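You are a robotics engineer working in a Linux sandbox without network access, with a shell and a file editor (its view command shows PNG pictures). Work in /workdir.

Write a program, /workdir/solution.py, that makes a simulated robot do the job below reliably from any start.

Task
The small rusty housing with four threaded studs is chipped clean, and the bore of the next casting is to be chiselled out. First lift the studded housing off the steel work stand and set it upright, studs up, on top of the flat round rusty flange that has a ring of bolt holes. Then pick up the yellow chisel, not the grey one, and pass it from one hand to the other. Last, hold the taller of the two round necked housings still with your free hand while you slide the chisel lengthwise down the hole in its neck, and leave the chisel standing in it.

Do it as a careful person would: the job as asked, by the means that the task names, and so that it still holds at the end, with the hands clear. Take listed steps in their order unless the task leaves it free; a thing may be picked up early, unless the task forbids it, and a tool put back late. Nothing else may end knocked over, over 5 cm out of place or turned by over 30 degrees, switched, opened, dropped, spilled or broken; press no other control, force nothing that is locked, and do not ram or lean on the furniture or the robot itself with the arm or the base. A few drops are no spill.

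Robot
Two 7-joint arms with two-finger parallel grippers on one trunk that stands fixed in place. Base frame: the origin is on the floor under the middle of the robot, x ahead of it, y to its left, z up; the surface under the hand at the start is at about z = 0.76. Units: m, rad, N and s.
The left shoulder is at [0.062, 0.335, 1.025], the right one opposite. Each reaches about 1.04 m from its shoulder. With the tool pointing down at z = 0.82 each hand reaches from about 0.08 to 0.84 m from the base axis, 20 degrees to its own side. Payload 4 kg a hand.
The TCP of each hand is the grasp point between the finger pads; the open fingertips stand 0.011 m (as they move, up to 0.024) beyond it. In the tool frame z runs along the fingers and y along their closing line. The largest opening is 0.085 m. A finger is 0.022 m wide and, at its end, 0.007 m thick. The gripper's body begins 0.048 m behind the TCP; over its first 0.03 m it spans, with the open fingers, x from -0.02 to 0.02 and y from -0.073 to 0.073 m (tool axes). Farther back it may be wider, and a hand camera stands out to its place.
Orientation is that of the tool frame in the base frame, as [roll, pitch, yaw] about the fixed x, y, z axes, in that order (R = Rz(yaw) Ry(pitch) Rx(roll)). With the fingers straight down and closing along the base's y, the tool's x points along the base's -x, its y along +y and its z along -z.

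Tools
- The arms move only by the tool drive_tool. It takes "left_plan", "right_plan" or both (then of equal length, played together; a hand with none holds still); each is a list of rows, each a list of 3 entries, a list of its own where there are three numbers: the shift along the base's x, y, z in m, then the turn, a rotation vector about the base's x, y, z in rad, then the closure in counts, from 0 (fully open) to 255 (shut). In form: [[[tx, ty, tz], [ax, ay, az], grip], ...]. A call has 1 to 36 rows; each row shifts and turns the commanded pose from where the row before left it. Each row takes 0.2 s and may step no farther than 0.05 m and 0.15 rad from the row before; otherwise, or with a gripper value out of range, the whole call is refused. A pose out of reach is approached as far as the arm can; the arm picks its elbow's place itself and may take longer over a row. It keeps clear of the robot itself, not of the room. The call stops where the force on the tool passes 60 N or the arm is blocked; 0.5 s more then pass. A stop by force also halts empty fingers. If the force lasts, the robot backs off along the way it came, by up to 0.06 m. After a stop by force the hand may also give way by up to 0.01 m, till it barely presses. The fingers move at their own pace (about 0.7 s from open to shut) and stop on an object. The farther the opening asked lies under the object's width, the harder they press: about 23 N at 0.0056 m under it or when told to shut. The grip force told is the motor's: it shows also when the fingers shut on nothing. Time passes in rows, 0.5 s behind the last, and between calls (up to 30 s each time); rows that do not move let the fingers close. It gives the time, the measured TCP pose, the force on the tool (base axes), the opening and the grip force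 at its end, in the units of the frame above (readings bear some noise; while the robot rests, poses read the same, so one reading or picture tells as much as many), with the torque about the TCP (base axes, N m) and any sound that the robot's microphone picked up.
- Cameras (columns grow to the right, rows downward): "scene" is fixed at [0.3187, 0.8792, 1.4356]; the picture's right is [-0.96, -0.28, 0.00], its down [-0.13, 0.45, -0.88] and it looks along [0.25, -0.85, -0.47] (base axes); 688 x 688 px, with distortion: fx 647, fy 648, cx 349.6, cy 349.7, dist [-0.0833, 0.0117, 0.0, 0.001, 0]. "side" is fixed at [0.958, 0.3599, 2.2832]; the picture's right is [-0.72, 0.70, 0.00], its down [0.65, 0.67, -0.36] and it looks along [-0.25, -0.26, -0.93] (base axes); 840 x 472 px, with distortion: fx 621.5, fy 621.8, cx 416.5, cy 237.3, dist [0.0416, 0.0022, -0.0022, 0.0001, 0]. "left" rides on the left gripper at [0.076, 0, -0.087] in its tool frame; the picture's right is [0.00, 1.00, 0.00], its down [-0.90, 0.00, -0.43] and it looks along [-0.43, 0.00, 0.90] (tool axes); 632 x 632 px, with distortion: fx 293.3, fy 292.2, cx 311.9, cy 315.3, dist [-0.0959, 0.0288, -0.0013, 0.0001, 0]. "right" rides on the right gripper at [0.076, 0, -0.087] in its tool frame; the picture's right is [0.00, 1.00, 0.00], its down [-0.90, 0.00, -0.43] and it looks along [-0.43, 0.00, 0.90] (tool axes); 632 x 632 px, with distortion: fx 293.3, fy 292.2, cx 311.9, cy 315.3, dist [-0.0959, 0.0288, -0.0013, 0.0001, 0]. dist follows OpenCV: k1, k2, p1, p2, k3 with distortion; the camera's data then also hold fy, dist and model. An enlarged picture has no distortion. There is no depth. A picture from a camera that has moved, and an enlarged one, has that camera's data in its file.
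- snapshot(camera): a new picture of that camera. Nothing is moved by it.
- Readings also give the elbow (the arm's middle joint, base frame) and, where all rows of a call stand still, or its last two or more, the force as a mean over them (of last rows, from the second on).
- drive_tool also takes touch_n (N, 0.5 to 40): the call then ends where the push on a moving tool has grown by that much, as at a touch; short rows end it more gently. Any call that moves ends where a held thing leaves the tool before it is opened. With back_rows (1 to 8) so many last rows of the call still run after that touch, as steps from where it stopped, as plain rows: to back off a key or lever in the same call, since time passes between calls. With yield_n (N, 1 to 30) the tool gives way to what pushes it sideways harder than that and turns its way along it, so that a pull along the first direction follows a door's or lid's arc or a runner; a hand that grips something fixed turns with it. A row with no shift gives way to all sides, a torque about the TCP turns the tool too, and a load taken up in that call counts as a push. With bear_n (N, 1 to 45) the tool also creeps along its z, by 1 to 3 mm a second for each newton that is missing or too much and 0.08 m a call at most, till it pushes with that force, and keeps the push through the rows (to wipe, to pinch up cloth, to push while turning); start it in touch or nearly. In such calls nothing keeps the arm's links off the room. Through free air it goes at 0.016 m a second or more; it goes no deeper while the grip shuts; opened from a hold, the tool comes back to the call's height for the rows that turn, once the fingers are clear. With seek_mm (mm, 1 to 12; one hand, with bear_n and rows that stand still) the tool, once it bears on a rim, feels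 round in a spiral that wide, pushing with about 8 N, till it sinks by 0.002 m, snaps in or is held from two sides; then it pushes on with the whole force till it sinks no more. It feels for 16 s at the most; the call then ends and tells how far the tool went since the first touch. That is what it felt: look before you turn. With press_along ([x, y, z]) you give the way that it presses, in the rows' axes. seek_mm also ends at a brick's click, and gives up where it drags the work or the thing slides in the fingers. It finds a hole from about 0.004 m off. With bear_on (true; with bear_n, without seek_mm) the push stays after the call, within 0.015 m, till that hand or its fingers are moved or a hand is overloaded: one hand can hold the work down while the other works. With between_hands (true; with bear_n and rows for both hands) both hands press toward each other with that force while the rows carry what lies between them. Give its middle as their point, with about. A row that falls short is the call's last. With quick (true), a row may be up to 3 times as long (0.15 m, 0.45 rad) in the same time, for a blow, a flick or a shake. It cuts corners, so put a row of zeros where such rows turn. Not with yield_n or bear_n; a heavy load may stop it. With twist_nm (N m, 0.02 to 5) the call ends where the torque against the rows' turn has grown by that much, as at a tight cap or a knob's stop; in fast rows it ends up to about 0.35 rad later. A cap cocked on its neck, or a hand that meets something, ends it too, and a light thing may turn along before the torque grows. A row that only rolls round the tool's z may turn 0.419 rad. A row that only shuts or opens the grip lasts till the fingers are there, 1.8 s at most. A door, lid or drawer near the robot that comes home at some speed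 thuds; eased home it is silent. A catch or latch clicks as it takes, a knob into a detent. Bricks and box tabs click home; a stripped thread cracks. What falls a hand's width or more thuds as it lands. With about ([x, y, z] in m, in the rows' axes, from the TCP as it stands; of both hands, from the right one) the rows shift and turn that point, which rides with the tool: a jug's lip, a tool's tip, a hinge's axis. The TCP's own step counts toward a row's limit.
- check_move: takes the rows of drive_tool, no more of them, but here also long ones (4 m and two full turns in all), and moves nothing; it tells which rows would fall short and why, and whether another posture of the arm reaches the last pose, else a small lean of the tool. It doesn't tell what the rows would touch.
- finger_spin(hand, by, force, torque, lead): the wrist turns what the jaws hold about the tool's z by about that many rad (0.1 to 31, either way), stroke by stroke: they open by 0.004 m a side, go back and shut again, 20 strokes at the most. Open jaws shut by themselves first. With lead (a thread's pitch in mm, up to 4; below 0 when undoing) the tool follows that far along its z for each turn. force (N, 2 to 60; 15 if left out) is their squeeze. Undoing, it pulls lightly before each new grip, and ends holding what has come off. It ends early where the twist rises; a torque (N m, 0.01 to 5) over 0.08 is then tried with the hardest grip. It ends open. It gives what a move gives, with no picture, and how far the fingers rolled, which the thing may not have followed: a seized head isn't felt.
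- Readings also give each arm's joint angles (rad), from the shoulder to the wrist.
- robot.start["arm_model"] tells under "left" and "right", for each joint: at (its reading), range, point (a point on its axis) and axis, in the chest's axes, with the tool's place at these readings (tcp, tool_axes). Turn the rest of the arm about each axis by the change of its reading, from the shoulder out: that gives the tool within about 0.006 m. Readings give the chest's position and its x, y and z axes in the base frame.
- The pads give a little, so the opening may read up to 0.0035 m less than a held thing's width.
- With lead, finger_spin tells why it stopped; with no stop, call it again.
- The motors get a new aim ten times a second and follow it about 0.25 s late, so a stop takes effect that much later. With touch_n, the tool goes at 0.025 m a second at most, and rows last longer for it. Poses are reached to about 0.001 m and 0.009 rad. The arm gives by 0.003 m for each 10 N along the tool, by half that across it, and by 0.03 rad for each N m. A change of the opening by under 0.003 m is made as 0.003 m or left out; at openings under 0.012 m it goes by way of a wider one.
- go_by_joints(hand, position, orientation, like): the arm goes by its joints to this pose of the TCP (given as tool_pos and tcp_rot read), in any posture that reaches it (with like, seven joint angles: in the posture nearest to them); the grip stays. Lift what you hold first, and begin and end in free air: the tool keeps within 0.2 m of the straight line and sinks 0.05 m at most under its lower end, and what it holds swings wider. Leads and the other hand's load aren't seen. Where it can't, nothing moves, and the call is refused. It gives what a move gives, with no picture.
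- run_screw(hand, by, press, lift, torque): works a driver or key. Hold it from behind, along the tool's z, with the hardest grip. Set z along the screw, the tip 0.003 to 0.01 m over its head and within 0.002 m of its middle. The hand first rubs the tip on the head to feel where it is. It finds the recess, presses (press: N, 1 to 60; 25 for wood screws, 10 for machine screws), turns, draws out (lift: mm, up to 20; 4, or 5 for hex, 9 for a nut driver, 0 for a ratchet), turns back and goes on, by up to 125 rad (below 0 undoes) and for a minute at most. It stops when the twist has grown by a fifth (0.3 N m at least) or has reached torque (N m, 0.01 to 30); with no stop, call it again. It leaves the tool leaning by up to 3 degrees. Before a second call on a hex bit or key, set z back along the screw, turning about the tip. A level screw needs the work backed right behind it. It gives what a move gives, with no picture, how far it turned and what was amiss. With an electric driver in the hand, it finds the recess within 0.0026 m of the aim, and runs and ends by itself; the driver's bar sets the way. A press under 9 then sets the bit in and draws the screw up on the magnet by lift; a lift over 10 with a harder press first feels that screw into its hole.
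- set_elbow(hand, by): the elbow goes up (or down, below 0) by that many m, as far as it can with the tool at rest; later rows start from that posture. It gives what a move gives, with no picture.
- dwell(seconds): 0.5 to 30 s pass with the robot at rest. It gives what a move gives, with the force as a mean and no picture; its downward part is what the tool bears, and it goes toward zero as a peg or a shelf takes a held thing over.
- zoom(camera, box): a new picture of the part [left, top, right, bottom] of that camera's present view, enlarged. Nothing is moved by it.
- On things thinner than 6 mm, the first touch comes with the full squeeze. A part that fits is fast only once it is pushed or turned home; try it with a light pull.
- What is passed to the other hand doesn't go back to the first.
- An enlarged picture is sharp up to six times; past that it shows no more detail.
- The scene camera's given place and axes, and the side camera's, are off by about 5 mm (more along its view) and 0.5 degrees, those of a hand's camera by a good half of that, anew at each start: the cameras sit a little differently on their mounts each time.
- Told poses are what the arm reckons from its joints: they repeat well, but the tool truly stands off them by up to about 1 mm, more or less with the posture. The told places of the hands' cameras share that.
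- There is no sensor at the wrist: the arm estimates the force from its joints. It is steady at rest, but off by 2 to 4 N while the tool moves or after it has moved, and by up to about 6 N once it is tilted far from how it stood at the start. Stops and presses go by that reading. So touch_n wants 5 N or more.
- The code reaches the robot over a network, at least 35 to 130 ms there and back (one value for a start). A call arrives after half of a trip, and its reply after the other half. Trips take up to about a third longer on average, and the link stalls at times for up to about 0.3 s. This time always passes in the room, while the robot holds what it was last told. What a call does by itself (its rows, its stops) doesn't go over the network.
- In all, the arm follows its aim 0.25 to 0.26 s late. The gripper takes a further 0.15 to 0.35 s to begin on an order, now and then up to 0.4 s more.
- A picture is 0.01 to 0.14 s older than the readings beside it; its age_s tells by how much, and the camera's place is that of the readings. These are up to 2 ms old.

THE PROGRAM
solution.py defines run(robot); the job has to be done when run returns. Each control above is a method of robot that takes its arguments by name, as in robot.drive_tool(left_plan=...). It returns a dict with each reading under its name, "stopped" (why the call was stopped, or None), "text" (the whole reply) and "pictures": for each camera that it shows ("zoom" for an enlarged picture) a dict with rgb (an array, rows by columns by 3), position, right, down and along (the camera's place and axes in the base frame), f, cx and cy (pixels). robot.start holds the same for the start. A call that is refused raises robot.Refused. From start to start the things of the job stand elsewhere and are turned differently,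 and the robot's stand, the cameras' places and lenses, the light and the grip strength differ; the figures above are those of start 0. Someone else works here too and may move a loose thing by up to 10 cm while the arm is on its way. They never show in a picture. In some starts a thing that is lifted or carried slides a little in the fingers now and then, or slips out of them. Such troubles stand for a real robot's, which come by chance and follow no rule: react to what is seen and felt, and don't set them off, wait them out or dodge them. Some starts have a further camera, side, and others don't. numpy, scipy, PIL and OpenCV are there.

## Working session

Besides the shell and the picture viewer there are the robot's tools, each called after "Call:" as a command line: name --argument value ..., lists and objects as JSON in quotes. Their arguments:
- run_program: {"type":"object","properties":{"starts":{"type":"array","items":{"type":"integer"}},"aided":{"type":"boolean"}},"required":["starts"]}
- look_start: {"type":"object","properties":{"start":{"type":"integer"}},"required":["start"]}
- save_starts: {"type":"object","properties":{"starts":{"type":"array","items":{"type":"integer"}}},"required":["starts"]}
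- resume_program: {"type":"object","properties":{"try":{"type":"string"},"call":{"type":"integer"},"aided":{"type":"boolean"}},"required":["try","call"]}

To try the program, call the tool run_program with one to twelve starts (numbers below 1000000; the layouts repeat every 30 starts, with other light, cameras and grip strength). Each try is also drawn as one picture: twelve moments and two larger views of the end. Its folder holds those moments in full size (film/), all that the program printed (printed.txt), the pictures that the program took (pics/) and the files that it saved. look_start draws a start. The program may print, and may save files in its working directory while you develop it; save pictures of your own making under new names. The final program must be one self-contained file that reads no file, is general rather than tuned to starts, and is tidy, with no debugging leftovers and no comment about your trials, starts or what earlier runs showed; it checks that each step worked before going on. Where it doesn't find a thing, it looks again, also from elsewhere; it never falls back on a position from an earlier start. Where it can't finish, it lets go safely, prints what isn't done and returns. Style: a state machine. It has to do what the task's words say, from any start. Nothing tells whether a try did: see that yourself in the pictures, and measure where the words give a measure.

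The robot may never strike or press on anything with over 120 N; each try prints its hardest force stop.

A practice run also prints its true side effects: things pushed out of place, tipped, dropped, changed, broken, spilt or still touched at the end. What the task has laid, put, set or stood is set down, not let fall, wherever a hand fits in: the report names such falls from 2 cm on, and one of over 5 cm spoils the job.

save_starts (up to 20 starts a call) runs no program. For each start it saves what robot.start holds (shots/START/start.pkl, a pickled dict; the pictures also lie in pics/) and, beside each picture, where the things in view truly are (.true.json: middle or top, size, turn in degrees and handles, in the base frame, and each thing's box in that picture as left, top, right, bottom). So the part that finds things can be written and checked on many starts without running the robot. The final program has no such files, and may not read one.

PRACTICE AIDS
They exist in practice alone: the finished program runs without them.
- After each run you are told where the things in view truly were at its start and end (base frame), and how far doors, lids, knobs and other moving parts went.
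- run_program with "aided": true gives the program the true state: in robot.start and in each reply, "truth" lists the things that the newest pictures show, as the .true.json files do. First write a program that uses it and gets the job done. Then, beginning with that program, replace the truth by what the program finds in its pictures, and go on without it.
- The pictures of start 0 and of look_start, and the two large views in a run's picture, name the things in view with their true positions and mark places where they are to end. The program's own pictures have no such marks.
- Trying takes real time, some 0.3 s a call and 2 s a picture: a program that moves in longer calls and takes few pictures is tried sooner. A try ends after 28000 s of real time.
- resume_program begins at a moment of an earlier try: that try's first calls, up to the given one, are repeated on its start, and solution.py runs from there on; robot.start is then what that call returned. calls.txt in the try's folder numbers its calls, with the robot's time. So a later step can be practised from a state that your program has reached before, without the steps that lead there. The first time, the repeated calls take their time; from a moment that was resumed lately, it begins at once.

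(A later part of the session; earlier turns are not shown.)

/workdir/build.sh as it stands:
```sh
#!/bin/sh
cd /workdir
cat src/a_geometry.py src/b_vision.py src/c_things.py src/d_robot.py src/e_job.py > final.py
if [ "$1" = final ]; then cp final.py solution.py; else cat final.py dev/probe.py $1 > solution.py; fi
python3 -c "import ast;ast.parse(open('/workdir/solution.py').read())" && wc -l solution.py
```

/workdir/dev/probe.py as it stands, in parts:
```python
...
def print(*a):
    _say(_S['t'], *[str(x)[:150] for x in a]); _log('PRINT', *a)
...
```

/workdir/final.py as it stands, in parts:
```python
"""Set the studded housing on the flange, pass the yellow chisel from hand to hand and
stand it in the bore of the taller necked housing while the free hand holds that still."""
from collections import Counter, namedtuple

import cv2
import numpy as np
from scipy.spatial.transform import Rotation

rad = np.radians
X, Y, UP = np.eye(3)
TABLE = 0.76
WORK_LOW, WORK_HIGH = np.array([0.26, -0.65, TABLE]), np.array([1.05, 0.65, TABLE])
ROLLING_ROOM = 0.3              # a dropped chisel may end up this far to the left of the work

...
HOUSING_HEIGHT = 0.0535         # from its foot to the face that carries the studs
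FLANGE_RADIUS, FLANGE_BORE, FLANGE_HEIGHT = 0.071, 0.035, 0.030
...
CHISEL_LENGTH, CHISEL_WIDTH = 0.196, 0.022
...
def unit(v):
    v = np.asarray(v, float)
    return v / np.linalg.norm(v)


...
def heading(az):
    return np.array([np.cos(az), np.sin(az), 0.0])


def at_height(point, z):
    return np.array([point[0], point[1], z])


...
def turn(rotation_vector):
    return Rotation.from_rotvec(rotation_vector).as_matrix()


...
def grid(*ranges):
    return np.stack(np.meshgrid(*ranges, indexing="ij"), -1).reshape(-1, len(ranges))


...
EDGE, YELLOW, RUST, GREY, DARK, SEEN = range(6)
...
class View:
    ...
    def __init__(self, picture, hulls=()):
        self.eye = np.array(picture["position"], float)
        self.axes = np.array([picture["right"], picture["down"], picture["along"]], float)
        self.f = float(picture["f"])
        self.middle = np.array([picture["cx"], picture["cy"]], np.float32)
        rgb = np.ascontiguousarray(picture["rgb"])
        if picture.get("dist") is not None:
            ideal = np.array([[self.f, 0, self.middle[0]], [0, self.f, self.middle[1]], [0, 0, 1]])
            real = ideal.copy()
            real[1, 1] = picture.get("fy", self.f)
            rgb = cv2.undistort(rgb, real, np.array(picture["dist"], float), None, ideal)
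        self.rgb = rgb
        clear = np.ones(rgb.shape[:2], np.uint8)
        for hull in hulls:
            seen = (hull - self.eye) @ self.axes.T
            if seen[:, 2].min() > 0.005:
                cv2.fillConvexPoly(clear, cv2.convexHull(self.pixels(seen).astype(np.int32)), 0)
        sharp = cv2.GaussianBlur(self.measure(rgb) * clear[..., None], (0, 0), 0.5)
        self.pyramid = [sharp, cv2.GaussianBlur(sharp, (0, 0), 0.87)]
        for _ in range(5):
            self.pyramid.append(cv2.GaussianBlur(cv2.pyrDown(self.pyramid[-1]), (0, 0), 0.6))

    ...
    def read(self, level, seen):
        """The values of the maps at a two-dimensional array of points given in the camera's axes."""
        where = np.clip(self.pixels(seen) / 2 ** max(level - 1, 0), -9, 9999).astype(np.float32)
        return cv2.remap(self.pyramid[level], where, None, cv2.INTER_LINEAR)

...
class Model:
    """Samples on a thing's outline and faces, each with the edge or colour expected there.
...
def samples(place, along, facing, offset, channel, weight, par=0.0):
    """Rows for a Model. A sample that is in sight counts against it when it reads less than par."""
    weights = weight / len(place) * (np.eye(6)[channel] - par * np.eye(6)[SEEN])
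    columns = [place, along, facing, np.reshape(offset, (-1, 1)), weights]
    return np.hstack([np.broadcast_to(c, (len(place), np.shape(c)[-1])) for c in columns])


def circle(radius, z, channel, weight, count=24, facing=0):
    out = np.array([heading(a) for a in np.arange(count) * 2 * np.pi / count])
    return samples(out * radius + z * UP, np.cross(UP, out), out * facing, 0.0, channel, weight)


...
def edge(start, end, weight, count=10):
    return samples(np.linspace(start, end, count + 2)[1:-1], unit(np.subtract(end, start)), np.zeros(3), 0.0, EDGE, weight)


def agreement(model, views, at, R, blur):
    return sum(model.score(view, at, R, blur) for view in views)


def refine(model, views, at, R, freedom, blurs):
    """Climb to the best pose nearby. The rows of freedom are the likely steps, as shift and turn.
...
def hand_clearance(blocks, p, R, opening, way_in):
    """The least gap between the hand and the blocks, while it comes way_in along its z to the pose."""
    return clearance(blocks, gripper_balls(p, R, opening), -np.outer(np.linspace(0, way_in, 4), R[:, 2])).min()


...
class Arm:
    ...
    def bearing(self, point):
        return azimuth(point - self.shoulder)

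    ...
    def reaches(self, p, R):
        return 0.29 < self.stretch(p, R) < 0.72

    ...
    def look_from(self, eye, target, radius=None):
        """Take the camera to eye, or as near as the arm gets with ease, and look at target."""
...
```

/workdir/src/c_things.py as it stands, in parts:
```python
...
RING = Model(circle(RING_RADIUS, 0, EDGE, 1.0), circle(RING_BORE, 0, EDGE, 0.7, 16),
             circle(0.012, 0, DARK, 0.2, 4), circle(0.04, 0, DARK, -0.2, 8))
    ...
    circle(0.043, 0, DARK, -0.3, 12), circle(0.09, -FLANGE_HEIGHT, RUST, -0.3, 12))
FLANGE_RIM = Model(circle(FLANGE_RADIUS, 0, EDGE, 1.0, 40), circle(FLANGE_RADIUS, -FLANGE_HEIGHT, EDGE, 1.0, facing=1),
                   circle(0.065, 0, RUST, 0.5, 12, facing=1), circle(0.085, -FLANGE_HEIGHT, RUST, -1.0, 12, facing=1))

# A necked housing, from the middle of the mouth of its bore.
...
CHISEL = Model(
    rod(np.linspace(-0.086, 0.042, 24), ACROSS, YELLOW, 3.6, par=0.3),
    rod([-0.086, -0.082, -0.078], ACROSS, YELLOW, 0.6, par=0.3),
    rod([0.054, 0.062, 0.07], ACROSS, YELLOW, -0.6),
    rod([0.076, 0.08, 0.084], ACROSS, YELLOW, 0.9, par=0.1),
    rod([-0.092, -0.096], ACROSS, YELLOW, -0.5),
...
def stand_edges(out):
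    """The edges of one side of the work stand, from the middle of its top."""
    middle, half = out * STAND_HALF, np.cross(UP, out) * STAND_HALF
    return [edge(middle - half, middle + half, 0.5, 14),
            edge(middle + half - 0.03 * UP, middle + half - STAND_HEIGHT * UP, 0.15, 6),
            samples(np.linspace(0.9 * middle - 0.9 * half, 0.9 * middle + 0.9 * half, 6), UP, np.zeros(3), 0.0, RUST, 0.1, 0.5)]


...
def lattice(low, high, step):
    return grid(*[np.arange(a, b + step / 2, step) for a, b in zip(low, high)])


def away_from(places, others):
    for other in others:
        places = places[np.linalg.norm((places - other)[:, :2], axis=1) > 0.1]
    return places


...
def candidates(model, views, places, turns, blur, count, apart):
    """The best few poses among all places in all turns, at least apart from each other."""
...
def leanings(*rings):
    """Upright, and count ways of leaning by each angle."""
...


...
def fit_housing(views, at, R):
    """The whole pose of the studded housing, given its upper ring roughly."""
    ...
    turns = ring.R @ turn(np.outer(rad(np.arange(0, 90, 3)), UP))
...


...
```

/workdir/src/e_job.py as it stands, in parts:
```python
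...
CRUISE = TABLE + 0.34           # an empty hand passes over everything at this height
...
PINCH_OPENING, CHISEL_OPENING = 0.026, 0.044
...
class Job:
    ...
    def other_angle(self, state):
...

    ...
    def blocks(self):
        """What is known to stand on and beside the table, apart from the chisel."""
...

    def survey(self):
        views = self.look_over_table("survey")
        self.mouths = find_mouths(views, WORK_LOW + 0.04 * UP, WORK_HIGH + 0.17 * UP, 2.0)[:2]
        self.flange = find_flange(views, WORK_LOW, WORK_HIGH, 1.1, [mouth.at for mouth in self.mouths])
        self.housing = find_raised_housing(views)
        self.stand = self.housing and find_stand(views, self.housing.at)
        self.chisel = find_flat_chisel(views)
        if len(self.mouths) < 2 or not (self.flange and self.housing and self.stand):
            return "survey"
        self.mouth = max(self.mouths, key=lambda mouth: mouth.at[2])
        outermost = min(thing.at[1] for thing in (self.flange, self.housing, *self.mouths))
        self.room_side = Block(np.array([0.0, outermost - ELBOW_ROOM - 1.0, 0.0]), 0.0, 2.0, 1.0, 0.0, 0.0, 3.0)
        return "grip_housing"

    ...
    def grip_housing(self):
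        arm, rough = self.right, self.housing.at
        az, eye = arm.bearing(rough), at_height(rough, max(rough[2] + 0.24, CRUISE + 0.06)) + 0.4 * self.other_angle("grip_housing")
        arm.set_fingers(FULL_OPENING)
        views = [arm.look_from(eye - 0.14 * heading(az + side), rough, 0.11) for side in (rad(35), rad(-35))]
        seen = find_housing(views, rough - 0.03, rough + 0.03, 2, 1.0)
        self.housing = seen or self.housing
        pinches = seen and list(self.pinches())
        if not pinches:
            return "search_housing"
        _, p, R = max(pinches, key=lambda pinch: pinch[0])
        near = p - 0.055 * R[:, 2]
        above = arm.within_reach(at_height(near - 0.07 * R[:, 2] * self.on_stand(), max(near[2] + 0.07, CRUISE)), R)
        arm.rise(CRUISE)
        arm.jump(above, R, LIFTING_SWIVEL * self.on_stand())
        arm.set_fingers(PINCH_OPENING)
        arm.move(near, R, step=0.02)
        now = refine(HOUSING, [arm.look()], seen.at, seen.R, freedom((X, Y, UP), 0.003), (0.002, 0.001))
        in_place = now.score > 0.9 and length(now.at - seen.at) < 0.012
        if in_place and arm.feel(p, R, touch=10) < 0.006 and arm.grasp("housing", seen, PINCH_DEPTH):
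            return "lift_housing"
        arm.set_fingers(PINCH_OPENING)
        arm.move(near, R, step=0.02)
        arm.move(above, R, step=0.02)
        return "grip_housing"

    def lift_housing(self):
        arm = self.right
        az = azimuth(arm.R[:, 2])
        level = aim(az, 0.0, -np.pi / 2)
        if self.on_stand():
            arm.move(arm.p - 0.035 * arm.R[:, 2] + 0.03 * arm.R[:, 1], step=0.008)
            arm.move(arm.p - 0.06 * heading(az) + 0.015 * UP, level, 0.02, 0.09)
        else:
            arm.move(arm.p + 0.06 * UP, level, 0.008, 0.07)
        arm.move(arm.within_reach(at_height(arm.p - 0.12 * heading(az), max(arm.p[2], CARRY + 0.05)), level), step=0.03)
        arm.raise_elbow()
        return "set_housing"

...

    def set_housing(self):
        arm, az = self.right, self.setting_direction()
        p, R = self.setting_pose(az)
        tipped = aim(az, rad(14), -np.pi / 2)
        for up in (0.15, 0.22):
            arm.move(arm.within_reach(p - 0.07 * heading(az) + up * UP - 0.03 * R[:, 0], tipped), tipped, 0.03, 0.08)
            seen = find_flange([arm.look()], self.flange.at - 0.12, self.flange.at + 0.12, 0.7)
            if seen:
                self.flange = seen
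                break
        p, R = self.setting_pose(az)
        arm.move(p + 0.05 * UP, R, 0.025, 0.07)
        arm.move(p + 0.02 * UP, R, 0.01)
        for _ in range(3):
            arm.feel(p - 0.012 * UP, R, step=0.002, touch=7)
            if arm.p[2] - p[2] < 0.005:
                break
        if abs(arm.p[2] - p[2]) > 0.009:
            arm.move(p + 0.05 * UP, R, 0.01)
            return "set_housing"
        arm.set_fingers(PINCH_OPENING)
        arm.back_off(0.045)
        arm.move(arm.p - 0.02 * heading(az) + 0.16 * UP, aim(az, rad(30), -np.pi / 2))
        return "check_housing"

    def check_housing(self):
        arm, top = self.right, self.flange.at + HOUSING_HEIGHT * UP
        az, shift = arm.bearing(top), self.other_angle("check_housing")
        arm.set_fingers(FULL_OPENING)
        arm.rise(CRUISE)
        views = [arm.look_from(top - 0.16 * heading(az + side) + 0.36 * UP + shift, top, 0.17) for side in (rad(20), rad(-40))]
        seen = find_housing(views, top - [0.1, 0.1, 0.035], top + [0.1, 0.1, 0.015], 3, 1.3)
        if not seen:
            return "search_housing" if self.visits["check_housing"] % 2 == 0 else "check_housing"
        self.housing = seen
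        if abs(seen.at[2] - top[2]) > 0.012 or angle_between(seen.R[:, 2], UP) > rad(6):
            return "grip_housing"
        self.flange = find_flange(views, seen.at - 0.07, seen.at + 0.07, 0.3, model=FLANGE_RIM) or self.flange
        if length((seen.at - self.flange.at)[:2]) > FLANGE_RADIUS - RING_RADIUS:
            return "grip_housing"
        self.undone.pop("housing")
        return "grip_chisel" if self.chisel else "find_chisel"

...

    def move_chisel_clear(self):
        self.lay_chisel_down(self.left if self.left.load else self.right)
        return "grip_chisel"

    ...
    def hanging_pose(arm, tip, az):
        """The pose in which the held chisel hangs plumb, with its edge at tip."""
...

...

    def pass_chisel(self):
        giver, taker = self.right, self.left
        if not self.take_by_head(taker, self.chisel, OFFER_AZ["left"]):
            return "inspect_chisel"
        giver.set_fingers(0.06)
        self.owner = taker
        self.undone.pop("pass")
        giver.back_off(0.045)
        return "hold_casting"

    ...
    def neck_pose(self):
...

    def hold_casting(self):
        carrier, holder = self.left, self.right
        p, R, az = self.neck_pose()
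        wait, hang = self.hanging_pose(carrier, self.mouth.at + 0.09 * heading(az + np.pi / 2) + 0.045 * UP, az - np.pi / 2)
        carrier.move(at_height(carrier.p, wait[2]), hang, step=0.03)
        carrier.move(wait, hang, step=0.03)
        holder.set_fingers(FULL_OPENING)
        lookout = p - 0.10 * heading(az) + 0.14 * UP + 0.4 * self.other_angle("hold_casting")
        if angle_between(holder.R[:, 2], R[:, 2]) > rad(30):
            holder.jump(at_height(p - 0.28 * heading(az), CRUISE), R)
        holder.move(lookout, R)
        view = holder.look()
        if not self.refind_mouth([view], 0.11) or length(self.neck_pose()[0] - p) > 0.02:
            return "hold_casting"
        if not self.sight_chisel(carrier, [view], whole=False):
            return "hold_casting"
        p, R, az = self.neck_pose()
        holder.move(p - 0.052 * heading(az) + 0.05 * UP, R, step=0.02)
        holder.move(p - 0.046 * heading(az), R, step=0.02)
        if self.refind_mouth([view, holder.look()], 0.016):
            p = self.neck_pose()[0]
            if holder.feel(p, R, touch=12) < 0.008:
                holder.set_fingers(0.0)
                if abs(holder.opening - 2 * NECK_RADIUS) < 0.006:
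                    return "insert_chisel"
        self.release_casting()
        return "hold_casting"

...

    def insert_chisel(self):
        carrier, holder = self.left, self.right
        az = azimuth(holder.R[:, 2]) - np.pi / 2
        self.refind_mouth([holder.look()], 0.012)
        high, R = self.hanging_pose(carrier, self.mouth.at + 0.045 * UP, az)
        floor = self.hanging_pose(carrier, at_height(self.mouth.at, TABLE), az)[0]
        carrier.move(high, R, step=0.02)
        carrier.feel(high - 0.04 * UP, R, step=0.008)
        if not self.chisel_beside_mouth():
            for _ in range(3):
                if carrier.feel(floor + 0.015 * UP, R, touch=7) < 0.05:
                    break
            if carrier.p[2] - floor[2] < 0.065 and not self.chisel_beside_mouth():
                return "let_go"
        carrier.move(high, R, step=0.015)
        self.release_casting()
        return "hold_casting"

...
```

```bash
cd /workdir && ./build.sh final && (python3 -m pyflakes final.py 2>&1 | head); python3 - <<'E'
import ast,re
src=open('/workdir/final.py').read(); t=ast.parse(src)
names=set()
for n in ast.walk(t):
    if isinstance(n,(ast.FunctionDef,ast.ClassDef)): names.add(n.name)
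for n in t.body:
    if isinstance(n,ast.Assign):
        for x in ast.walk(n.targets[0]):
            if isinstance(x,ast.Name): names.add(x.id)
print('unused:',[n for n in names if len(re.findall(r'\b'+n+r'\b',src))<2])
for f in ast.walk(t):
    if isinstance(f,ast.FunctionDef):
        st={x.id for x in ast.walk(f) if isinstance(x,ast.Name) and isinstance(x.ctx,ast.Store)}|{a.arg for a in f.args.args}
        ld={x.id for x in ast.walk(f) if isinstance(x,ast.Name) and isinstance(x.ctx,ast.Load)}
        if st-ld-{'_','self'}: print(f.name,st-ld)
print(re.findall(r'self\.(\w+) =',src) and [a for a in set(re.findall(r'self\.(\w+)',src)) if len(re.findall(r'\.'+a+r'\b',src))<2 and 'def '+a not in src])
E
grep -n '.\{121,\}' src/*.py; grep -n "open(\|import " final.py
```

```text
1399 solution.py
python3.13: No module named pyflakes
unused: []
['half_length', 'half_width', 'rgb', 'rounding']
src/b_vision.py:114:            values[..., 1] = (values[..., 0] * (du * du - dv * dv) + values[..., 1] * 2 * du * dv) / (du * du + dv * dv + 1e-12)
src/b_vision.py:138:    return samples(np.linspace(start, end, count + 2)[1:-1], unit(np.subtract(end, start)), np.zeros(3), 0.0, EDGE, weight)
src/c_things.py:50:            samples(np.linspace(0.9 * middle - 0.9 * half, 0.9 * middle + 0.9 * half, 6), UP, np.zeros(3), 0.0, RUST, 0.1, 0.5)]
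src/c_things.py:129:    fits = [fit_housing(views, at, R) for at, R in candidates(RING, views, places, leanings((0.45, 8)), 0.004, tries, 0.025)]
src/c_things.py:152:    places = away_from(lattice(at_height(low, TABLE + FLANGE_HEIGHT), at_height(high, TABLE + FLANGE_HEIGHT), 0.008), others)
src/c_things.py:206:    sloping = [turn(UP * az) @ turn(Y * slope) @ X for az, slope in rad(grid(np.arange(0, 360, 15), np.arange(-80, 81, 20)))]
src/c_things.py:216:        found = refine(CHISEL, views, at_height(mouth.at, TABLE + CHISEL_LENGTH / 2), turn(X * np.pi), loose, (0.004, 0.002, 0.001))
src/c_things.py:227:    flat_fit, propped_fit = agreement(CHISEL, views, np.array([flat.at, propped.at]), np.array([flat.R, propped.R]), 0.001)
src/e_job.py:135:        az, eye = arm.bearing(rough), at_height(rough, max(rough[2] + 0.24, CRUISE + 0.06)) + 0.4 * self.other_angle("grip_housing")
src/e_job.py:215:        views = [arm.look_from(top - 0.16 * heading(az + side) + 0.36 * UP + shift, top, 0.17) for side in (rad(20), rad(-40))]
src/e_job.py:237:        views = [arm.look_from(near - 0.15 * heading(az + side) + 0.48 * UP + shift, near) for side in (rad(60), rad(-60))]
src/e_job.py:248:            views += [arm.look_from(at_height(middle + side * across, TABLE + 0.48), middle, 0.16) for side in (-0.15, 0.15)]
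src/e_job.py:258:        for along, lean, roll, flip in grid(np.arange(-0.075, 0.05, 0.015), np.arange(-60, 61, 15), [-12, 0, 12], [0, 1]):
src/e_job.py:337:        p, R = max(poses, key=lambda pose: arm.reaches(*pose) and hand_clearance(self.blocks(), *pose, CHISEL_OPENING, 0.1) > 0.01)
src/e_job.py:438:        wait, hang = self.hanging_pose(carrier, self.mouth.at + 0.09 * heading(az + np.pi / 2) + 0.045 * UP, az - np.pi / 2)
src/e_job.py:473:        places = (self.mouth.at + np.outer(offsets, self.right.R[:, 1]))[:, None] + np.outer(np.linspace(0, 0.05, 11), UP)
3:from collections import Counter, namedtuple
5:import cv2
6:import numpy as np
7:from scipy.spatial.transform import Rotation
```

```bash
cd /workdir && cp final.py /tmp/final_before_tidy.py && python3 - <<'E'
def sub(p,*pairs):
    s=open(p).read()
    for old,new in pairs:
        assert s.count(old)==1,(p,old)
        s=s.replace(old,new)
    open(p,'w').write(s)

sub('src/a_geometry.py',
('''stand it in the bore of the taller necked housing while the free hand holds that still."""
''','''stand it in the bore of the taller necked housing while the free hand holds that still.

The things are found by fitting outline and colour models to the pictures of the hands' cameras.
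The job is a state machine (class Job). When all goes well it runs

    survey > grip_housing > lift_housing > set_housing > check_housing
           > grip_chisel > raise_chisel > inspect_chisel > pass_chisel
           > hold_casting > insert_chisel > let_go > check_chisel

and its other states look again for a thing that has moved or slipped, and take it up anew.
"""
'''))

sub('src/b_vision.py',
('''        self.rgb = rgb
''',''),
('''            values[..., 1] = (values[..., 0] * (du * du - dv * dv) + values[..., 1] * 2 * du * dv) / (du * du + dv * dv + 1e-12)
''','''            alignment = values[..., 0] * (du * du - dv * dv) + values[..., 1] * 2 * du * dv
            values[..., 1] = alignment / (du * du + dv * dv + 1e-12)
'''),
('''    return samples(np.linspace(start, end, count + 2)[1:-1], unit(np.subtract(end, start)), np.zeros(3), 0.0, EDGE, weight)
''','''    places = np.linspace(start, end, count + 2)[1:-1]
    return samples(places, unit(np.subtract(end, start)), np.zeros(3), 0.0, EDGE, weight)
'''))

sub('src/c_things.py',
('''    return [edge(middle - half, middle + half, 0.5, 14),
''','''    inside = np.linspace(0.9 * middle - 0.9 * half, 0.9 * middle + 0.9 * half, 6)
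    return [edge(middle - half, middle + half, 0.5, 14),
'''),
('''            samples(np.linspace(0.9 * middle - 0.9 * half, 0.9 * middle + 0.9 * half, 6), UP, np.zeros(3), 0.0, RUST, 0.1, 0.5)]
''','''            samples(inside, UP, np.zeros(3), 0.0, RUST, 0.1, 0.5)]
'''),
('''FLANGE_RIM = Model(circle(FLANGE_RADIUS, 0, EDGE, 1.0, 40), circle(FLANGE_RADIUS, -FLANGE_HEIGHT, EDGE, 1.0, facing=1),
                   circle(0.065, 0, RUST, 0.5, 12, facing=1), circle(0.085, -FLANGE_HEIGHT, RUST, -1.0, 12, facing=1))
''','''
# What stays in sight of the flange when the housing stands on it.
FLANGE_RIM = Model(
    circle(FLANGE_RADIUS, 0, EDGE, 1.0, 40), circle(FLANGE_RADIUS, -FLANGE_HEIGHT, EDGE, 1.0, facing=1),
    circle(0.065, 0, RUST, 0.5, 12, facing=1), circle(0.085, -FLANGE_HEIGHT, RUST, -1.0, 12, facing=1))
'''),
('''    fits = [fit_housing(views, at, R) for at, R in candidates(RING, views, places, leanings((0.45, 8)), 0.004, tries, 0.025)]
''','''    starts = candidates(RING, views, places, leanings((0.45, 8)), 0.004, tries, 0.025)
    fits = [fit_housing(views, at, R) for at, R in starts]
'''),
('''    places = away_from(lattice(at_height(low, TABLE + FLANGE_HEIGHT), at_height(high, TABLE + FLANGE_HEIGHT), 0.008), others)
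''','''    top = TABLE + FLANGE_HEIGHT
    places = away_from(lattice(at_height(low, top), at_height(high, top), 0.008), others)
'''),
('''    sloping = [turn(UP * az) @ turn(Y * slope) @ X for az, slope in rad(grid(np.arange(0, 360, 15), np.arange(-80, 81, 20)))]
''','''    sloping = [turn(UP * az) @ turn(Y * slope) @ X
               for az, slope in rad(grid(np.arange(0, 360, 15), np.arange(-80, 81, 20)))]
'''),
('''        found = refine(CHISEL, views, at_height(mouth.at, TABLE + CHISEL_LENGTH / 2), turn(X * np.pi), loose, (0.004, 0.002, 0.001))
''','''        middle = at_height(mouth.at, TABLE + CHISEL_LENGTH / 2)
        found = refine(CHISEL, views, middle, turn(X * np.pi), loose, (0.004, 0.002, 0.001))
'''),
('''    flat_fit, propped_fit = agreement(CHISEL, views, np.array([flat.at, propped.at]), np.array([flat.R, propped.R]), 0.001)
''','''    at, R = np.array([flat.at, propped.at]), np.array([flat.R, propped.R])
    flat_fit, propped_fit = agreement(CHISEL, views, at, R, 0.001)
'''))

sub('src/e_job.py',
('''    def survey(self):
''','''    def survey(self):
        """Find all things from above; of the two necked housings the one with the higher mouth is the work."""
'''),
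('''        arm, rough = self.right, self.housing.at
        az, eye = arm.bearing(rough), at_height(rough, max(rough[2] + 0.24, CRUISE + 0.06)) + 0.4 * self.other_angle("grip_housing")
''','''        """Measure the housing closely, see once more that it is there, and pinch its upper ring."""
        arm, rough = self.right, self.housing.at
        az = arm.bearing(rough)
        eye = at_height(rough, max(rough[2] + 0.24, CRUISE + 0.06)) + 0.4 * self.other_angle("grip_housing")
'''),
('''    def lift_housing(self):
''','''    def lift_housing(self):
        """Draw the housing up and away from what it rests on, and turn it upright."""
'''),
('''    def set_housing(self):
''','''    def set_housing(self):
        """Find the flange again, lower the housing till the flange bears it, and let go."""
'''),
('''        arm, top = self.right, self.flange.at + HOUSING_HEIGHT * UP
''','''        """The housing must stand level, studs up, at the flange's height and within its rim."""
        arm, top = self.right, self.flange.at + HOUSING_HEIGHT * UP
'''),
('''        views = [arm.look_from(top - 0.16 * heading(az + side) + 0.36 * UP + shift, top, 0.17) for side in (rad(20), rad(-40))]
''','''        views = [arm.look_from(top - 0.16 * heading(az + side) + 0.36 * UP + shift, top, 0.17)
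                 for side in (rad(20), rad(-40))]
'''),
('''        views = [arm.look_from(near - 0.15 * heading(az + side) + 0.48 * UP + shift, near) for side in (rad(60), rad(-60))]
''','''        views = [arm.look_from(near - 0.15 * heading(az + side) + 0.48 * UP + shift, near)
                 for side in (rad(60), rad(-60))]
'''),
('''            views += [arm.look_from(at_height(middle + side * across, TABLE + 0.48), middle, 0.16) for side in (-0.15, 0.15)]
''','''            views += [arm.look_from(at_height(middle + side * across, TABLE + 0.48), middle, 0.16)
                      for side in (-0.15, 0.15)]
'''),
('''        for along, lean, roll, flip in grid(np.arange(-0.075, 0.05, 0.015), np.arange(-60, 61, 15), [-12, 0, 12], [0, 1]):
''','''        ways = grid(np.arange(-0.075, 0.05, 0.015), np.arange(-60, 61, 15), [-12, 0, 12], [0, 1])
        for along, lean, roll, flip in ways:
'''),
('''        p, R = max(poses, key=lambda pose: arm.reaches(*pose) and hand_clearance(self.blocks(), *pose, CHISEL_OPENING, 0.1) > 0.01)
''','''        p, R = max(poses, key=lambda pose: arm.reaches(*pose)
                   and hand_clearance(self.blocks(), *pose, CHISEL_OPENING, 0.1) > 0.01)
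'''),
('''    def move_chisel_clear(self):
''','''    def move_chisel_clear(self):
        """The present grip does not suit the next step: lay the chisel down, to take it anew."""
'''),
('''    def pass_chisel(self):
''','''    def pass_chisel(self):
        """The right hand opens only once the left one has the chisel."""
'''),
('''        carrier, holder = self.left, self.right
        p, R, az = self.neck_pose()
        wait, hang = self.hanging_pose(carrier, self.mouth.at + 0.09 * heading(az + np.pi / 2) + 0.045 * UP, az - np.pi / 2)
''','''        """While the chisel waits beside the tall housing, the free hand measures both and grips the neck."""
        carrier, holder = self.left, self.right
        p, R, az = self.neck_pose()
        beside = self.mouth.at + 0.09 * heading(az + np.pi / 2) + 0.045 * UP
        wait, hang = self.hanging_pose(carrier, beside, az - np.pi / 2)
'''),
('''        places = (self.mouth.at + np.outer(offsets, self.right.R[:, 1]))[:, None] + np.outer(np.linspace(0, 0.05, 11), UP)
''','''        across = self.mouth.at + np.outer(offsets, self.right.R[:, 1])
        places = across[:, None] + np.outer(np.linspace(0, 0.05, 11), UP)
'''),
('''    def insert_chisel(self):
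''','''    def insert_chisel(self):
        """Slide the chisel down the bore by feel; if it stops high or shows beside the neck, begin again."""
'''))
E
grep -n '.\{121,\}' src/*.py; sed -i 's/^    return View(pic,\[x for h in (.left.,.right.) for x in gripper_hulls(\*pose_of(s,h))\])$/    v=View(pic,[x for h in ("left","right") for x in gripper_hulls(*pose_of(s,h))]); v.rgb=np.ascontiguousarray(pic["rgb"]); return v/' dev/vt.py; ./build.sh final && cmp solution.py final.py && python3 -c "
import importlib.util as u; s=u.spec_from_file_location('s','/workdir/solution.py'); m=u.module_from_spec(s); s.loader.exec_module(m); print(m.run)"; diff <(cat /tmp/final_before_tidy.py) final.py | grep -c '^[<>]'
```

```text
1436 solution.py
<function run at 0x7f1714471620>
77
```

Call:
run_program --starts '[1200,2341,3452,4563,5674,6785,7896,8917,9038,10149]' --aided false

```text
start 1200: the program ran to its end; ended at 238 s after 106 calls; force stops 0; side effects: none; picture: runs/029_start1200/film.png
truly, at the start (base frame, m): studded suction housing middle [0.872, 0.053, 1.022], turned -87.0 degrees; adapter flange middle [0.693, -0.411, 0.775], turned -82.0 degrees; yellow cold chisel middle [0.443, -0.293, 0.771], turned -104.0 degrees; tall bearing housing middle [0.744, 0.364, 0.819], turned -65.0 degrees; tall housing bush top [0.744, 0.364, 0.76], turned -90.0 degrees
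truly, at the end (base frame, m): studded suction housing middle [0.693, -0.408, 0.827], turned -150.0 degrees; adapter flange middle [0.693, -0.411, 0.775], turned -82.0 degrees; yellow cold chisel middle [0.748, 0.368, 0.858], turned -133.0 degrees; tall bearing housing middle [0.744, 0.362, 0.819], turned -66.0 degrees; tall housing bush top [0.744, 0.362, 0.76], turned -91.0 degrees; scale flake middle [0.806, 0.182, 0.967], turned -70.0 degrees; short bearing housing middle [0.605, 0.411, 0.794], turned -43.0 degrees; scale flake middle [0.848, 0.188, 0.967], turned 20.0 degrees; steel work stand middle [0.87, 0.092, 0.892], turned -75.0 degrees; rust flake middle [0.551, 0.669, 0.762], turned 103.0 degrees; rust flake middle [1.013, 0.314, 0.762], turned 87.0 degrees
truly, parts that move: lattice gate turns from 32 (shut) to -35 (open) degrees: 0 at the start, 0 to 0 on the way, 0 at the end; slatted gate leaf turns from 0 (shut) to 170 (open) degrees: 0 at the start, 0 to 0 on the way, 0 at the end
The job is done.

start 2341: the program ran to its end; ended at 210 s after 92 calls; force stops 0; side effects: none; picture: runs/029_start2341/film.png
truly, at the start (base frame, m): studded suction housing middle [0.873, 0.053, 1.022], turned -87.0 degrees; adapter flange middle [0.693, -0.411, 0.775], turned -82.0 degrees; yellow cold chisel middle [0.465, -0.378, 0.771], turned -3.0 degrees; tall bearing housing middle [0.744, 0.363, 0.819], turned -65.0 degrees; tall housing bush top [0.744, 0.363, 0.76], turned -90.0 degrees
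truly, at the end (base frame, m): studded suction housing middle [0.692, -0.408, 0.827], turned -151.0 degrees; adapter flange middle [0.693, -0.411, 0.775], turned -82.0 degrees; yellow cold chisel middle [0.742, 0.363, 0.858], turned 45.0 degrees; tall bearing housing middle [0.742, 0.363, 0.819], turned -66.0 degrees; scale flake middle [0.806, 0.182, 0.967], turned -70.0 degrees; scale flake middle [0.848, 0.188, 0.967], turned 20.0 degrees; short bearing housing middle [0.605, 0.411, 0.794], turned -43.0 degrees; steel work stand middle [0.87, 0.092, 0.892], turned -75.0 degrees; rust flake middle [0.551, 0.669, 0.762], turned 103.0 degrees; rust flake middle [1.013, 0.314, 0.762], turned 87.0 degrees
truly, parts that move: lattice gate turns from 32 (shut) to -35 (open) degrees: 0 at the start, 0 to 0 on the way, 0 at the end; slatted gate leaf turns from 0 (shut) to 170 (open) degrees: 0 at the start, 0 to 0 on the way, 0 at the end
The job is done.

start 3452: the program ran to its end; ended at 197 s after 92 calls; force stops 0; side effects: none; picture: runs/029_start3452/film.png
truly, at the start (base frame, m): studded suction housing middle [0.872, 0.003, 1.022], turned -87.0 degrees; adapter flange middle [0.693, -0.461, 0.775], turned -82.0 degrees; yellow cold chisel middle [0.493, -0.44, 0.771], turned 176.0 degrees; tall bearing housing middle [0.744, 0.313, 0.819], turned -65.0 degrees; tall housing bush top [0.744, 0.313, 0.76], turned -90.0 degrees
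truly, at the end (base frame, m): studded suction housing middle [0.695, -0.46, 0.827], turned -150.0 degrees; adapter flange middle [0.693, -0.461, 0.775], turned -82.0 degrees; yellow cold chisel middle [0.738, 0.307, 0.858], turned 44.0 degrees; tall bearing housing middle [0.742, 0.313, 0.819], turned -65.0 degrees; tall housing bush top [0.742, 0.313, 0.76], turned -90.0 degrees; scale flake middle [0.806, 0.132, 0.967], turned -70.0 degrees; short bearing housing middle [0.605, 0.361, 0.794], turned -43.0 degrees; scale flake middle [0.848, 0.138, 0.967], turned 20.0 degrees; steel work stand middle [0.87, 0.042, 0.892], turned -75.0 degrees; rust flake middle [0.551, 0.619, 0.762], turned 103.0 degrees; rust flake middle [1.013, 0.264, 0.762], turned 87.0 degrees
truly, parts that move: lattice gate turns from 32 (shut) to -35 (open) degrees: 0 at the start, 0 to 0 on the way, 0 at the end; slatted gate leaf turns from 0 (shut) to 170 (open) degrees: 0 at the start, 0 to 0 on the way, 0 at the end
The job is done.

start 4563: the program ran to its end; ended at 214 s after 93 calls; force stops 0; side effects: none; picture: runs/029_start4563/film.png
truly, at the start (base frame, m): studded suction housing middle [0.872, 0.003, 1.022], turned -87.0 degrees; adapter flange middle [0.693, -0.461, 0.775], turned -82.0 degrees; yellow cold chisel middle [0.48, -0.324, 0.771], turned -7.0 degrees; tall bearing housing middle [0.744, 0.313, 0.819], turned -65.0 degrees; tall housing bush top [0.744, 0.313, 0.76], turned -90.0 degrees
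truly, at the end (base frame, m): studded suction housing middle [0.695, -0.459, 0.827], turned -165.0 degrees; adapter flange middle [0.693, -0.461, 0.775], turned -82.0 degrees; yellow cold chisel middle [0.75, 0.314, 0.858], turned -137.0 degrees; tall bearing housing middle [0.742, 0.312, 0.819], turned -65.0 degrees; tall housing bush top [0.742, 0.312, 0.76], turned -90.0 degrees; scale flake middle [0.806, 0.132, 0.967], turned -70.0 degrees; short bearing housing middle [0.605, 0.361, 0.794], turned -43.0 degrees; scale flake middle [0.848, 0.138, 0.967], turned 20.0 degrees; steel work stand middle [0.87, 0.042, 0.892], turned -75.0 degrees; rust flake middle [0.551, 0.619, 0.762], turned 103.0 degrees; rust flake middle [1.013, 0.264, 0.762], turned 87.0 degrees
truly, parts that move: lattice gate turns from 32 (shut) to -35 (open) degrees: 0 at the start, 0 to 0 on the way, 0 at the end; slatted gate leaf turns from 0 (shut) to 170 (open) degrees: 0 at the start, 0 to 0 on the way, 0 at the end
The job is done.

start 5674: the program ran to its end; ended at 193 s after 92 calls; force stops 0; side effects: none; picture: runs/029_start5674/film.png
truly, at the start (base frame, m): studded suction housing middle [0.872, 0.003, 1.022], turned -87.0 degrees; adapter flange middle [0.693, -0.461, 0.775], turned -82.0 degrees; yellow cold chisel middle [0.564, -0.242, 0.771], turned 172.0 degrees; tall bearing housing middle [0.744, 0.313, 0.819], turned -65.0 degrees; tall housing bush top [0.744, 0.313, 0.76], turned -90.0 degrees
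truly, at the end (base frame, m): studded suction housing middle [0.696, -0.46, 0.827], turned -143.0 degrees; adapter flange middle [0.693, -0.461, 0.775], turned -82.0 degrees; yellow cold chisel middle [0.749, 0.314, 0.858], turned -138.0 degrees; tall bearing housing middle [0.742, 0.313, 0.819], turned -65.0 degrees; tall housing bush top [0.742, 0.313, 0.76], turned -90.0 degrees; scale flake middle [0.806, 0.132, 0.967], turned -70.0 degrees; short bearing housing middle [0.605, 0.361, 0.794], turned -43.0 degrees; scale flake middle [0.848, 0.138, 0.967], turned 20.0 degrees; steel work stand middle [0.87, 0.042, 0.892], turned -75.0 degrees; rust flake middle [0.551, 0.619, 0.762], turned 103.0 degrees; rust flake middle [1.013, 0.264, 0.762], turned 87.0 degrees
truly, parts that move: lattice gate turns from 32 (shut) to -35 (open) degrees: 0 at the start, 0 to 0 on the way, 0 at the end; slatted gate leaf turns from 0 (shut) to 170 (open) degrees: 0 at the start, 0 to 0 on the way, 0 at the end
The job is done.

start 6785: the program ran to its end; ended at 319 s after 162 calls; force stops 0; side effects: none; picture: runs/029_start6785/film.png
truly, at the start (base frame, m): studded suction housing middle [0.873, 0.053, 1.022], turned -87.0 degrees; adapter flange middle [0.693, -0.411, 0.775], turned -82.0 degrees; yellow cold chisel middle [0.512, -0.052, 0.771], turned 168.0 degrees; tall bearing housing middle [0.744, 0.363, 0.819], turned -65.0 degrees; tall housing bush top [0.744, 0.363, 0.76], turned -90.0 degrees
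truly, at the end (base frame, m): studded suction housing middle [0.696, -0.409, 0.827], turned -149.0 degrees; adapter flange middle [0.693, -0.411, 0.775], turned -82.0 degrees; yellow cold chisel middle [0.744, 0.363, 0.858], turned -135.0 degrees; tall bearing housing middle [0.742, 0.363, 0.819], turned -66.0 degrees; tall housing bush top [0.742, 0.363, 0.76], turned -91.0 degrees; scale flake middle [0.806, 0.182, 0.967], turned -70.0 degrees; scale flake middle [0.848, 0.188, 0.967], turned 20.0 degrees; short bearing housing middle [0.605, 0.411, 0.794], turned -43.0 degrees; steel work stand middle [0.87, 0.092, 0.892], turned -75.0 degrees; rust flake middle [0.551, 0.669, 0.762], turned 103.0 degrees; rust flake middle [1.013, 0.314, 0.762], turned 87.0 degrees
truly, parts that move: lattice gate turns from 32 (shut) to -35 (open) degrees: 0 at the start, 0 to 0 on the way, 0 at the end; slatted gate leaf turns from 0 (shut) to 170 (open) degrees: 0 at the start, 0 to 0 on the way, 0 at the end
raise_chisel: the chisel slipped out of the right hand
grip_chisel: the chisel slipped out of the right hand
grip_chisel: the chisel slipped out of the right hand
The job is done.

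start 7896: the program ran to its end; ended at 477 s after 225 calls; force stops 0; side effects: none; picture: runs/029_start7896/film.png
truly, at the start (base frame, m): studded suction housing middle [0.872, 0.003, 1.022], turned -87.0 degrees; adapter flange middle [0.693, -0.461, 0.775], turned -82.0 degrees; yellow cold chisel middle [0.537, -0.222, 0.771], turned 179.0 degrees; tall bearing housing middle [0.744, 0.314, 0.819], turned -65.0 degrees; tall housing bush top [0.744, 0.314, 0.76], turned -90.0 degrees
truly, at the end (base frame, m): studded suction housing middle [0.7, -0.46, 0.827], turned -148.0 degrees; adapter flange middle [0.693, -0.461, 0.775], turned -82.0 degrees; yellow cold chisel middle [0.739, 0.321, 0.858], turned -47.0 degrees; tall bearing housing middle [0.744, 0.315, 0.819], turned -65.0 degrees; short bearing housing middle [0.605, 0.361, 0.794], turned -43.0 degrees; scale flake middle [0.806, 0.132, 0.967], turned -70.0 degrees; scale flake middle [0.848, 0.138, 0.967], turned 20.0 degrees; steel work stand middle [0.87, 0.042, 0.892], turned -75.0 degrees; rust flake middle [0.551, 0.619, 0.762], turned 103.0 degrees; rust flake middle [0.672, 0.039, 0.761], turned 178.0 degrees; rust flake middle [0.714, 0.006, 0.761], turned -90.0 degrees; rust flake middle [1.013, 0.264, 0.762], turned 87.0 degrees
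truly, parts that move: lattice gate turns from 32 (shut) to -35 (open) degrees: 0 at the start, 0 to 0 on the way, 0 at the end; slatted gate leaf turns from 0 (shut) to 170 (open) degrees: 0 at the start, 0 to 0 on the way, 0 at the end
grip_chisel: the chisel slipped out of the right hand
raise_chisel: the chisel slipped out of the right hand
hold_casting: the chisel slipped out of the left hand
move_chisel_clear: the chisel slipped out of the left hand
grip_chisel: the chisel slipped out of the left hand
grip_chisel: the chisel slipped out of the left hand
The job is done.

start 8917: the program ran to its end; ended at 204 s after 92 calls; force stops 0; side effects: none; picture: runs/029_start8917/film.png
truly, at the start (base frame, m): studded suction housing middle [0.873, 0.103, 1.022], turned -87.0 degrees; adapter flange middle [0.693, -0.361, 0.775], turned -82.0 degrees; yellow cold chisel middle [0.425, -0.169, 0.771], turned -116.0 degrees; tall bearing housing middle [0.744, 0.413, 0.819], turned -65.0 degrees; tall housing bush top [0.744, 0.413, 0.76], turned -90.0 degrees
truly, at the end (base frame, m): studded suction housing middle [0.694, -0.358, 0.827], turned -150.0 degrees; adapter flange middle [0.693, -0.361, 0.775], turned -82.0 degrees; yellow cold chisel middle [0.738, 0.407, 0.857], turned 45.0 degrees; tall bearing housing middle [0.741, 0.413, 0.819], turned -68.0 degrees; scale flake middle [0.806, 0.232, 0.967], turned -70.0 degrees; short bearing housing middle [0.605, 0.461, 0.794], turned -43.0 degrees; scale flake middle [0.848, 0.238, 0.967], turned 20.0 degrees; steel work stand middle [0.87, 0.142, 0.892], turned -75.0 degrees; rust flake middle [0.551, 0.719, 0.762], turned 103.0 degrees; rust flake middle [1.013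, 0.364, 0.762], turned 87.0 degrees
truly, parts that move: lattice gate turns from 32 (shut) to -35 (open) degrees: 0 at the start, 0 to 0 on the way, 0 at the end; slatted gate leaf turns from 0 (shut) to 170 (open) degrees: 0 at the start, 0 to 0 on the way, 0 at the end
The job is done.

start 9038: the program ran to its end; ended at 640 s after 203 calls; force stops 0; side effects: none; picture: runs/029_start9038/film.png
truly, at the start (base frame, m): studded suction housing middle [0.873, 0.053, 1.022], turned -87.0 degrees; adapter flange middle [0.693, -0.411, 0.775], turned -82.0 degrees; yellow cold chisel middle [0.493, -0.124, 0.771], turned 1.0 degrees; tall bearing housing middle [0.744, 0.363, 0.819], turned -65.0 degrees; tall housing bush top [0.744, 0.363, 0.76], turned -90.0 degrees
truly, at the end (base frame, m): studded suction housing middle [0.692, -0.412, 0.827], turned -149.0 degrees; adapter flange middle [0.693, -0.411, 0.775], turned -82.0 degrees; yellow cold chisel middle [0.658, 0.172, 0.772], turned -139.0 degrees; tall bearing housing middle [0.744, 0.363, 0.819], turned -65.0 degrees; tall housing bush top [0.744, 0.363, 0.76], turned -90.0 degrees; lattice gate middle [0.476, -0.636, 1.183], turned to 0.0 degrees (shut 32.0, open -35.0); slatted gate leaf middle [0.364, -0.691, 1.186], turned to 0.0 degrees (shut 0.0, open 170.0); short bearing housing middle [0.605, 0.411, 0.794], turned -43.0 degrees
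truly, parts that move: lattice gate turns from 32 (shut) to -35 (open) degrees: 0 at the start, 0 to 0 on the way, 0 at the end; slatted gate leaf turns from 0 (shut) to 170 (open) degrees: 0 at the start, 0 to 0 on the way, 0 at the end
hold_casting: the chisel slipped out of the left hand
Giving up: find_chisel does not succeed.
Not done: stand the chisel in the tall housing's bore.

start 10149: the program ran to its end; ended at 194 s after 92 calls; force stops 0; side effects: none; picture: runs/029_start10149/film.png
truly, at the start (base frame, m): studded suction housing middle [0.922, 0.003, 1.022], turned -87.0 degrees; adapter flange middle [0.743, -0.461, 0.775], turned -82.0 degrees; yellow cold chisel middle [0.635, -0.084, 0.771], turned 104.0 degrees; tall bearing housing middle [0.794, 0.313, 0.819], turned -65.0 degrees; tall housing bush top [0.794, 0.313, 0.76], turned -90.0 degrees
truly, at the end (base frame, m): studded suction housing middle [0.741, -0.459, 0.827], turned -149.0 degrees; adapter flange middle [0.743, -0.461, 0.775], turned -82.0 degrees; yellow cold chisel middle [0.793, 0.313, 0.858], turned -125.0 degrees; tall bearing housing middle [0.792, 0.314, 0.819], turned -64.0 degrees; tall housing bush top [0.792, 0.314, 0.76], turned -89.0 degrees; scale flake middle [0.856, 0.132, 0.967], turned -70.0 degrees; short bearing housing middle [0.655, 0.361, 0.794], turned -43.0 degrees; scale flake middle [0.898, 0.138, 0.967], turned 20.0 degrees; steel work stand middle [0.92, 0.042, 0.892], turned -75.0 degrees; rust flake middle [0.601, 0.619, 0.762], turned 103.0 degrees; rust flake middle [1.063, 0.264, 0.762], turned 87.0 degrees
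truly, parts that move: lattice gate turns from 32 (shut) to -35 (open) degrees: 0 at the start, 0 to 0 on the way, 0 at the end; slatted gate leaf turns from 0 (shut) to 170 (open) degrees: 0 at the start, 0 to 0 on the way, 0 at the end
The job is done.
```

View /workdir/runs/029_start9038/film.png

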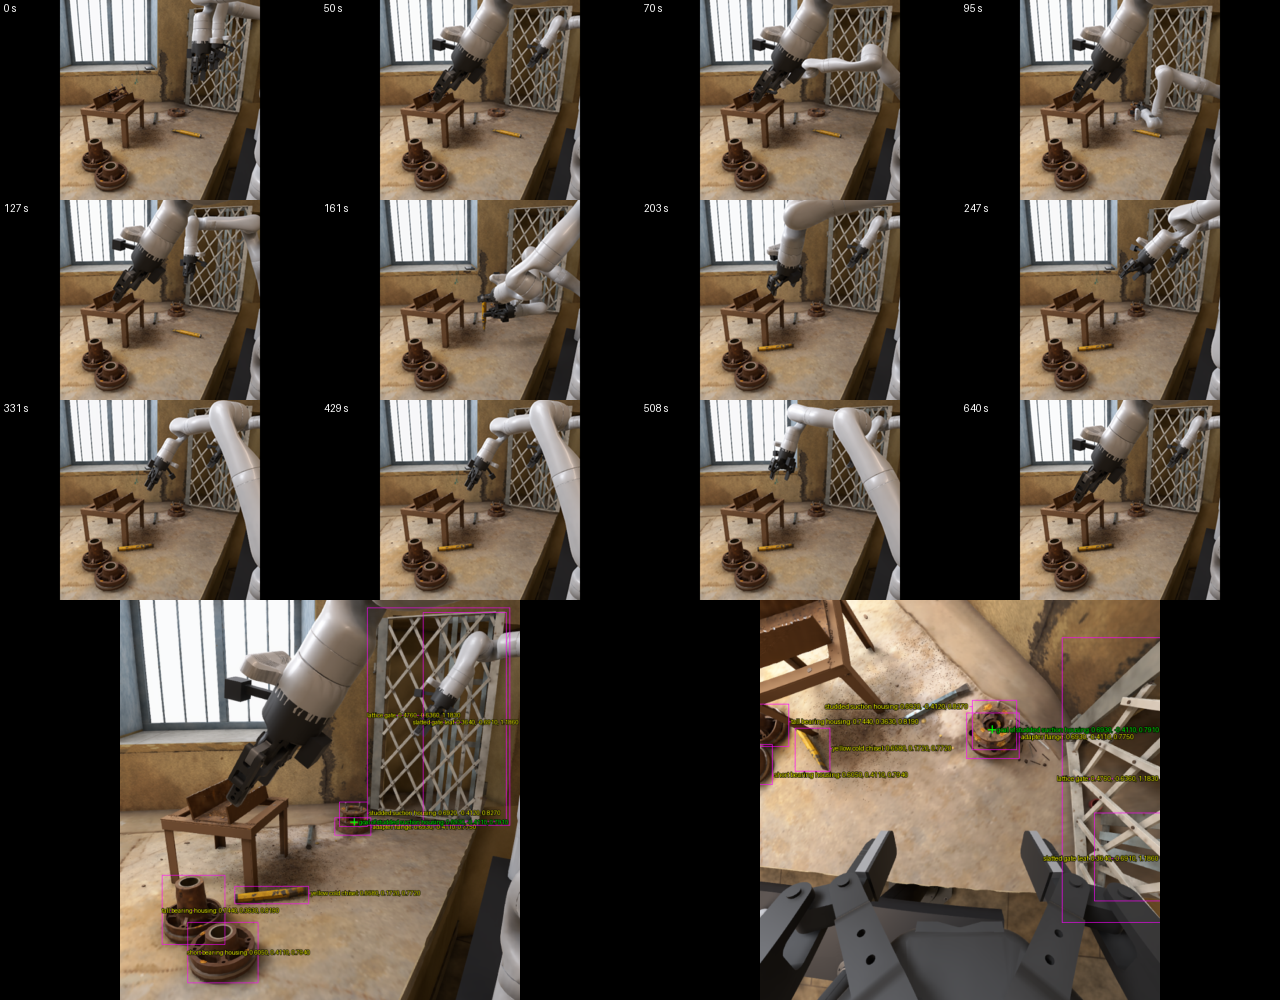

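```bash
cd /workdir && ls runs/029_start9038 runs/029_start9038/pics | head -90 | tr '\n' ' '; echo; sed -n '64,135p' runs/029_start9038/calls.txt | cut -c1-170
```

```text
runs/029_start9038: calls.txt film film.png pics printed.txt solution.py  runs/029_start9038/pics: 000_left.json 000_left.png 000_right.json 000_right.png 000_scene.json 000_scene.png 000_side.json 000_side.png 003_left.json 003_left.png 005_left.json 005_left.png 007_left.json 007_left.png 011_right.json 011_right.png 013_right.json 013_right.png 015_right.json 015_right.png 019_zoom.json 019_zoom.png 022_zoom.json 022_zoom.png 027_right.json 027_right.png 041_right.json 041_right.png 054_zoom.json 054_zoom.png 057_zoom.json 057_zoom.png 062_right.json 062_right.png 066_right.json 066_right.png 077_left.json 077_left.png 078_right.json 078_right.png 098_left.json 098_left.png 101_left.json 101_left.png 103_zoom.json 103_zoom.png 106_zoom.json 106_zoom.png 111_left.json 111_left.png 116_left.json 116_left.png 118_left.json 118_left.png 121_zoom.json 121_zoom.png 123_zoom.json 123_zoom.png 128_left.json 128_left.png 132_left.json 132_left.png 135_left.json 135_left.png 137_zoom.json 137_zoom.png 139_zoom.json 139_zoom.png 144_left.json 144_left.png 148_left.json 148_left.png 151_left.json 151_left.png 153_zoom.json 153_zoom.png 155_zoom.json 155_zoom.png 160_left.json 160_left.png 164_left.json 
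64 169.1 s drive_tool
65 170.5 s drive_tool
66 171.9 s drive_tool
67 173.8 s drive_tool
68 175.0 s drive_tool
69 177.1 s drive_tool
70 178.7 s drive_tool
71 179.8 s drive_tool
72 181.0 s drive_tool
73 183.1 s drive_tool
74 190.4 s go_by_joints
75 192.0 s drive_tool
76 198.2 s go_by_joints
77 198.3 s snapshot
78 203.5 s go_by_joints
79 203.6 s snapshot
80 210.7 s go_by_joints
81 210.8 s zoom
82 214.4 s go_by_joints
83 214.5 s zoom
84 231.5 s go_by_joints
85 233.4 s drive_tool
86 235.2 s drive_tool
87 235.2 s snapshot
88 237.6 s drive_tool
89 239.1 s drive_tool
90 247.1 s go_by_joints
91 247.2 s snapshot
92 252.9 s go_by_joints
93 252.9 s snapshot
94 260.8 s go_by_joints
95 260.9 s zoom
96 264.6 s go_by_joints
97 264.7 s zoom
98 282.5 s go_by_joints
99 283.8 s drive_tool
100 285.6 s drive_tool
101 285.7 s snapshot
102 287.8 s drive_tool
103 289.2 s drive_tool
104 296.7 s go_by_joints
105 296.8 s snapshot
106 300.6 s go_by_joints
107 300.7 s snapshot
108 308.9 s go_by_joints
109 308.9 s zoom
110 312.6 s go_by_joints
111 312.7 s zoom
112 330.9 s go_by_joints
113 332.2 s drive_tool
114 334.0 s drive_tool
115 334.1 s snapshot
116 336.3 s drive_tool
117 337.6 s drive_tool
118 345.2 s go_by_joints
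119 345.2 s snapshot
120 349.7 s go_by_joints
121 349.8 s snapshot
122 357.5 s go_by_joints
123 357.5 s zoom
124 361.2 s go_by_joints
125 361.3 s zoom
126 379.5 s go_by_joints
127 381.1 s drive_tool
128 382.8 s drive_tool
129 382.9 s snapshot
130 385.2 s drive_tool
131 386.6 s drive_tool
132 394.5 s go_by_joints
133 394.6 s snapshot
134 400.4 s go_by_joints
135 400.4 s snapshot
```

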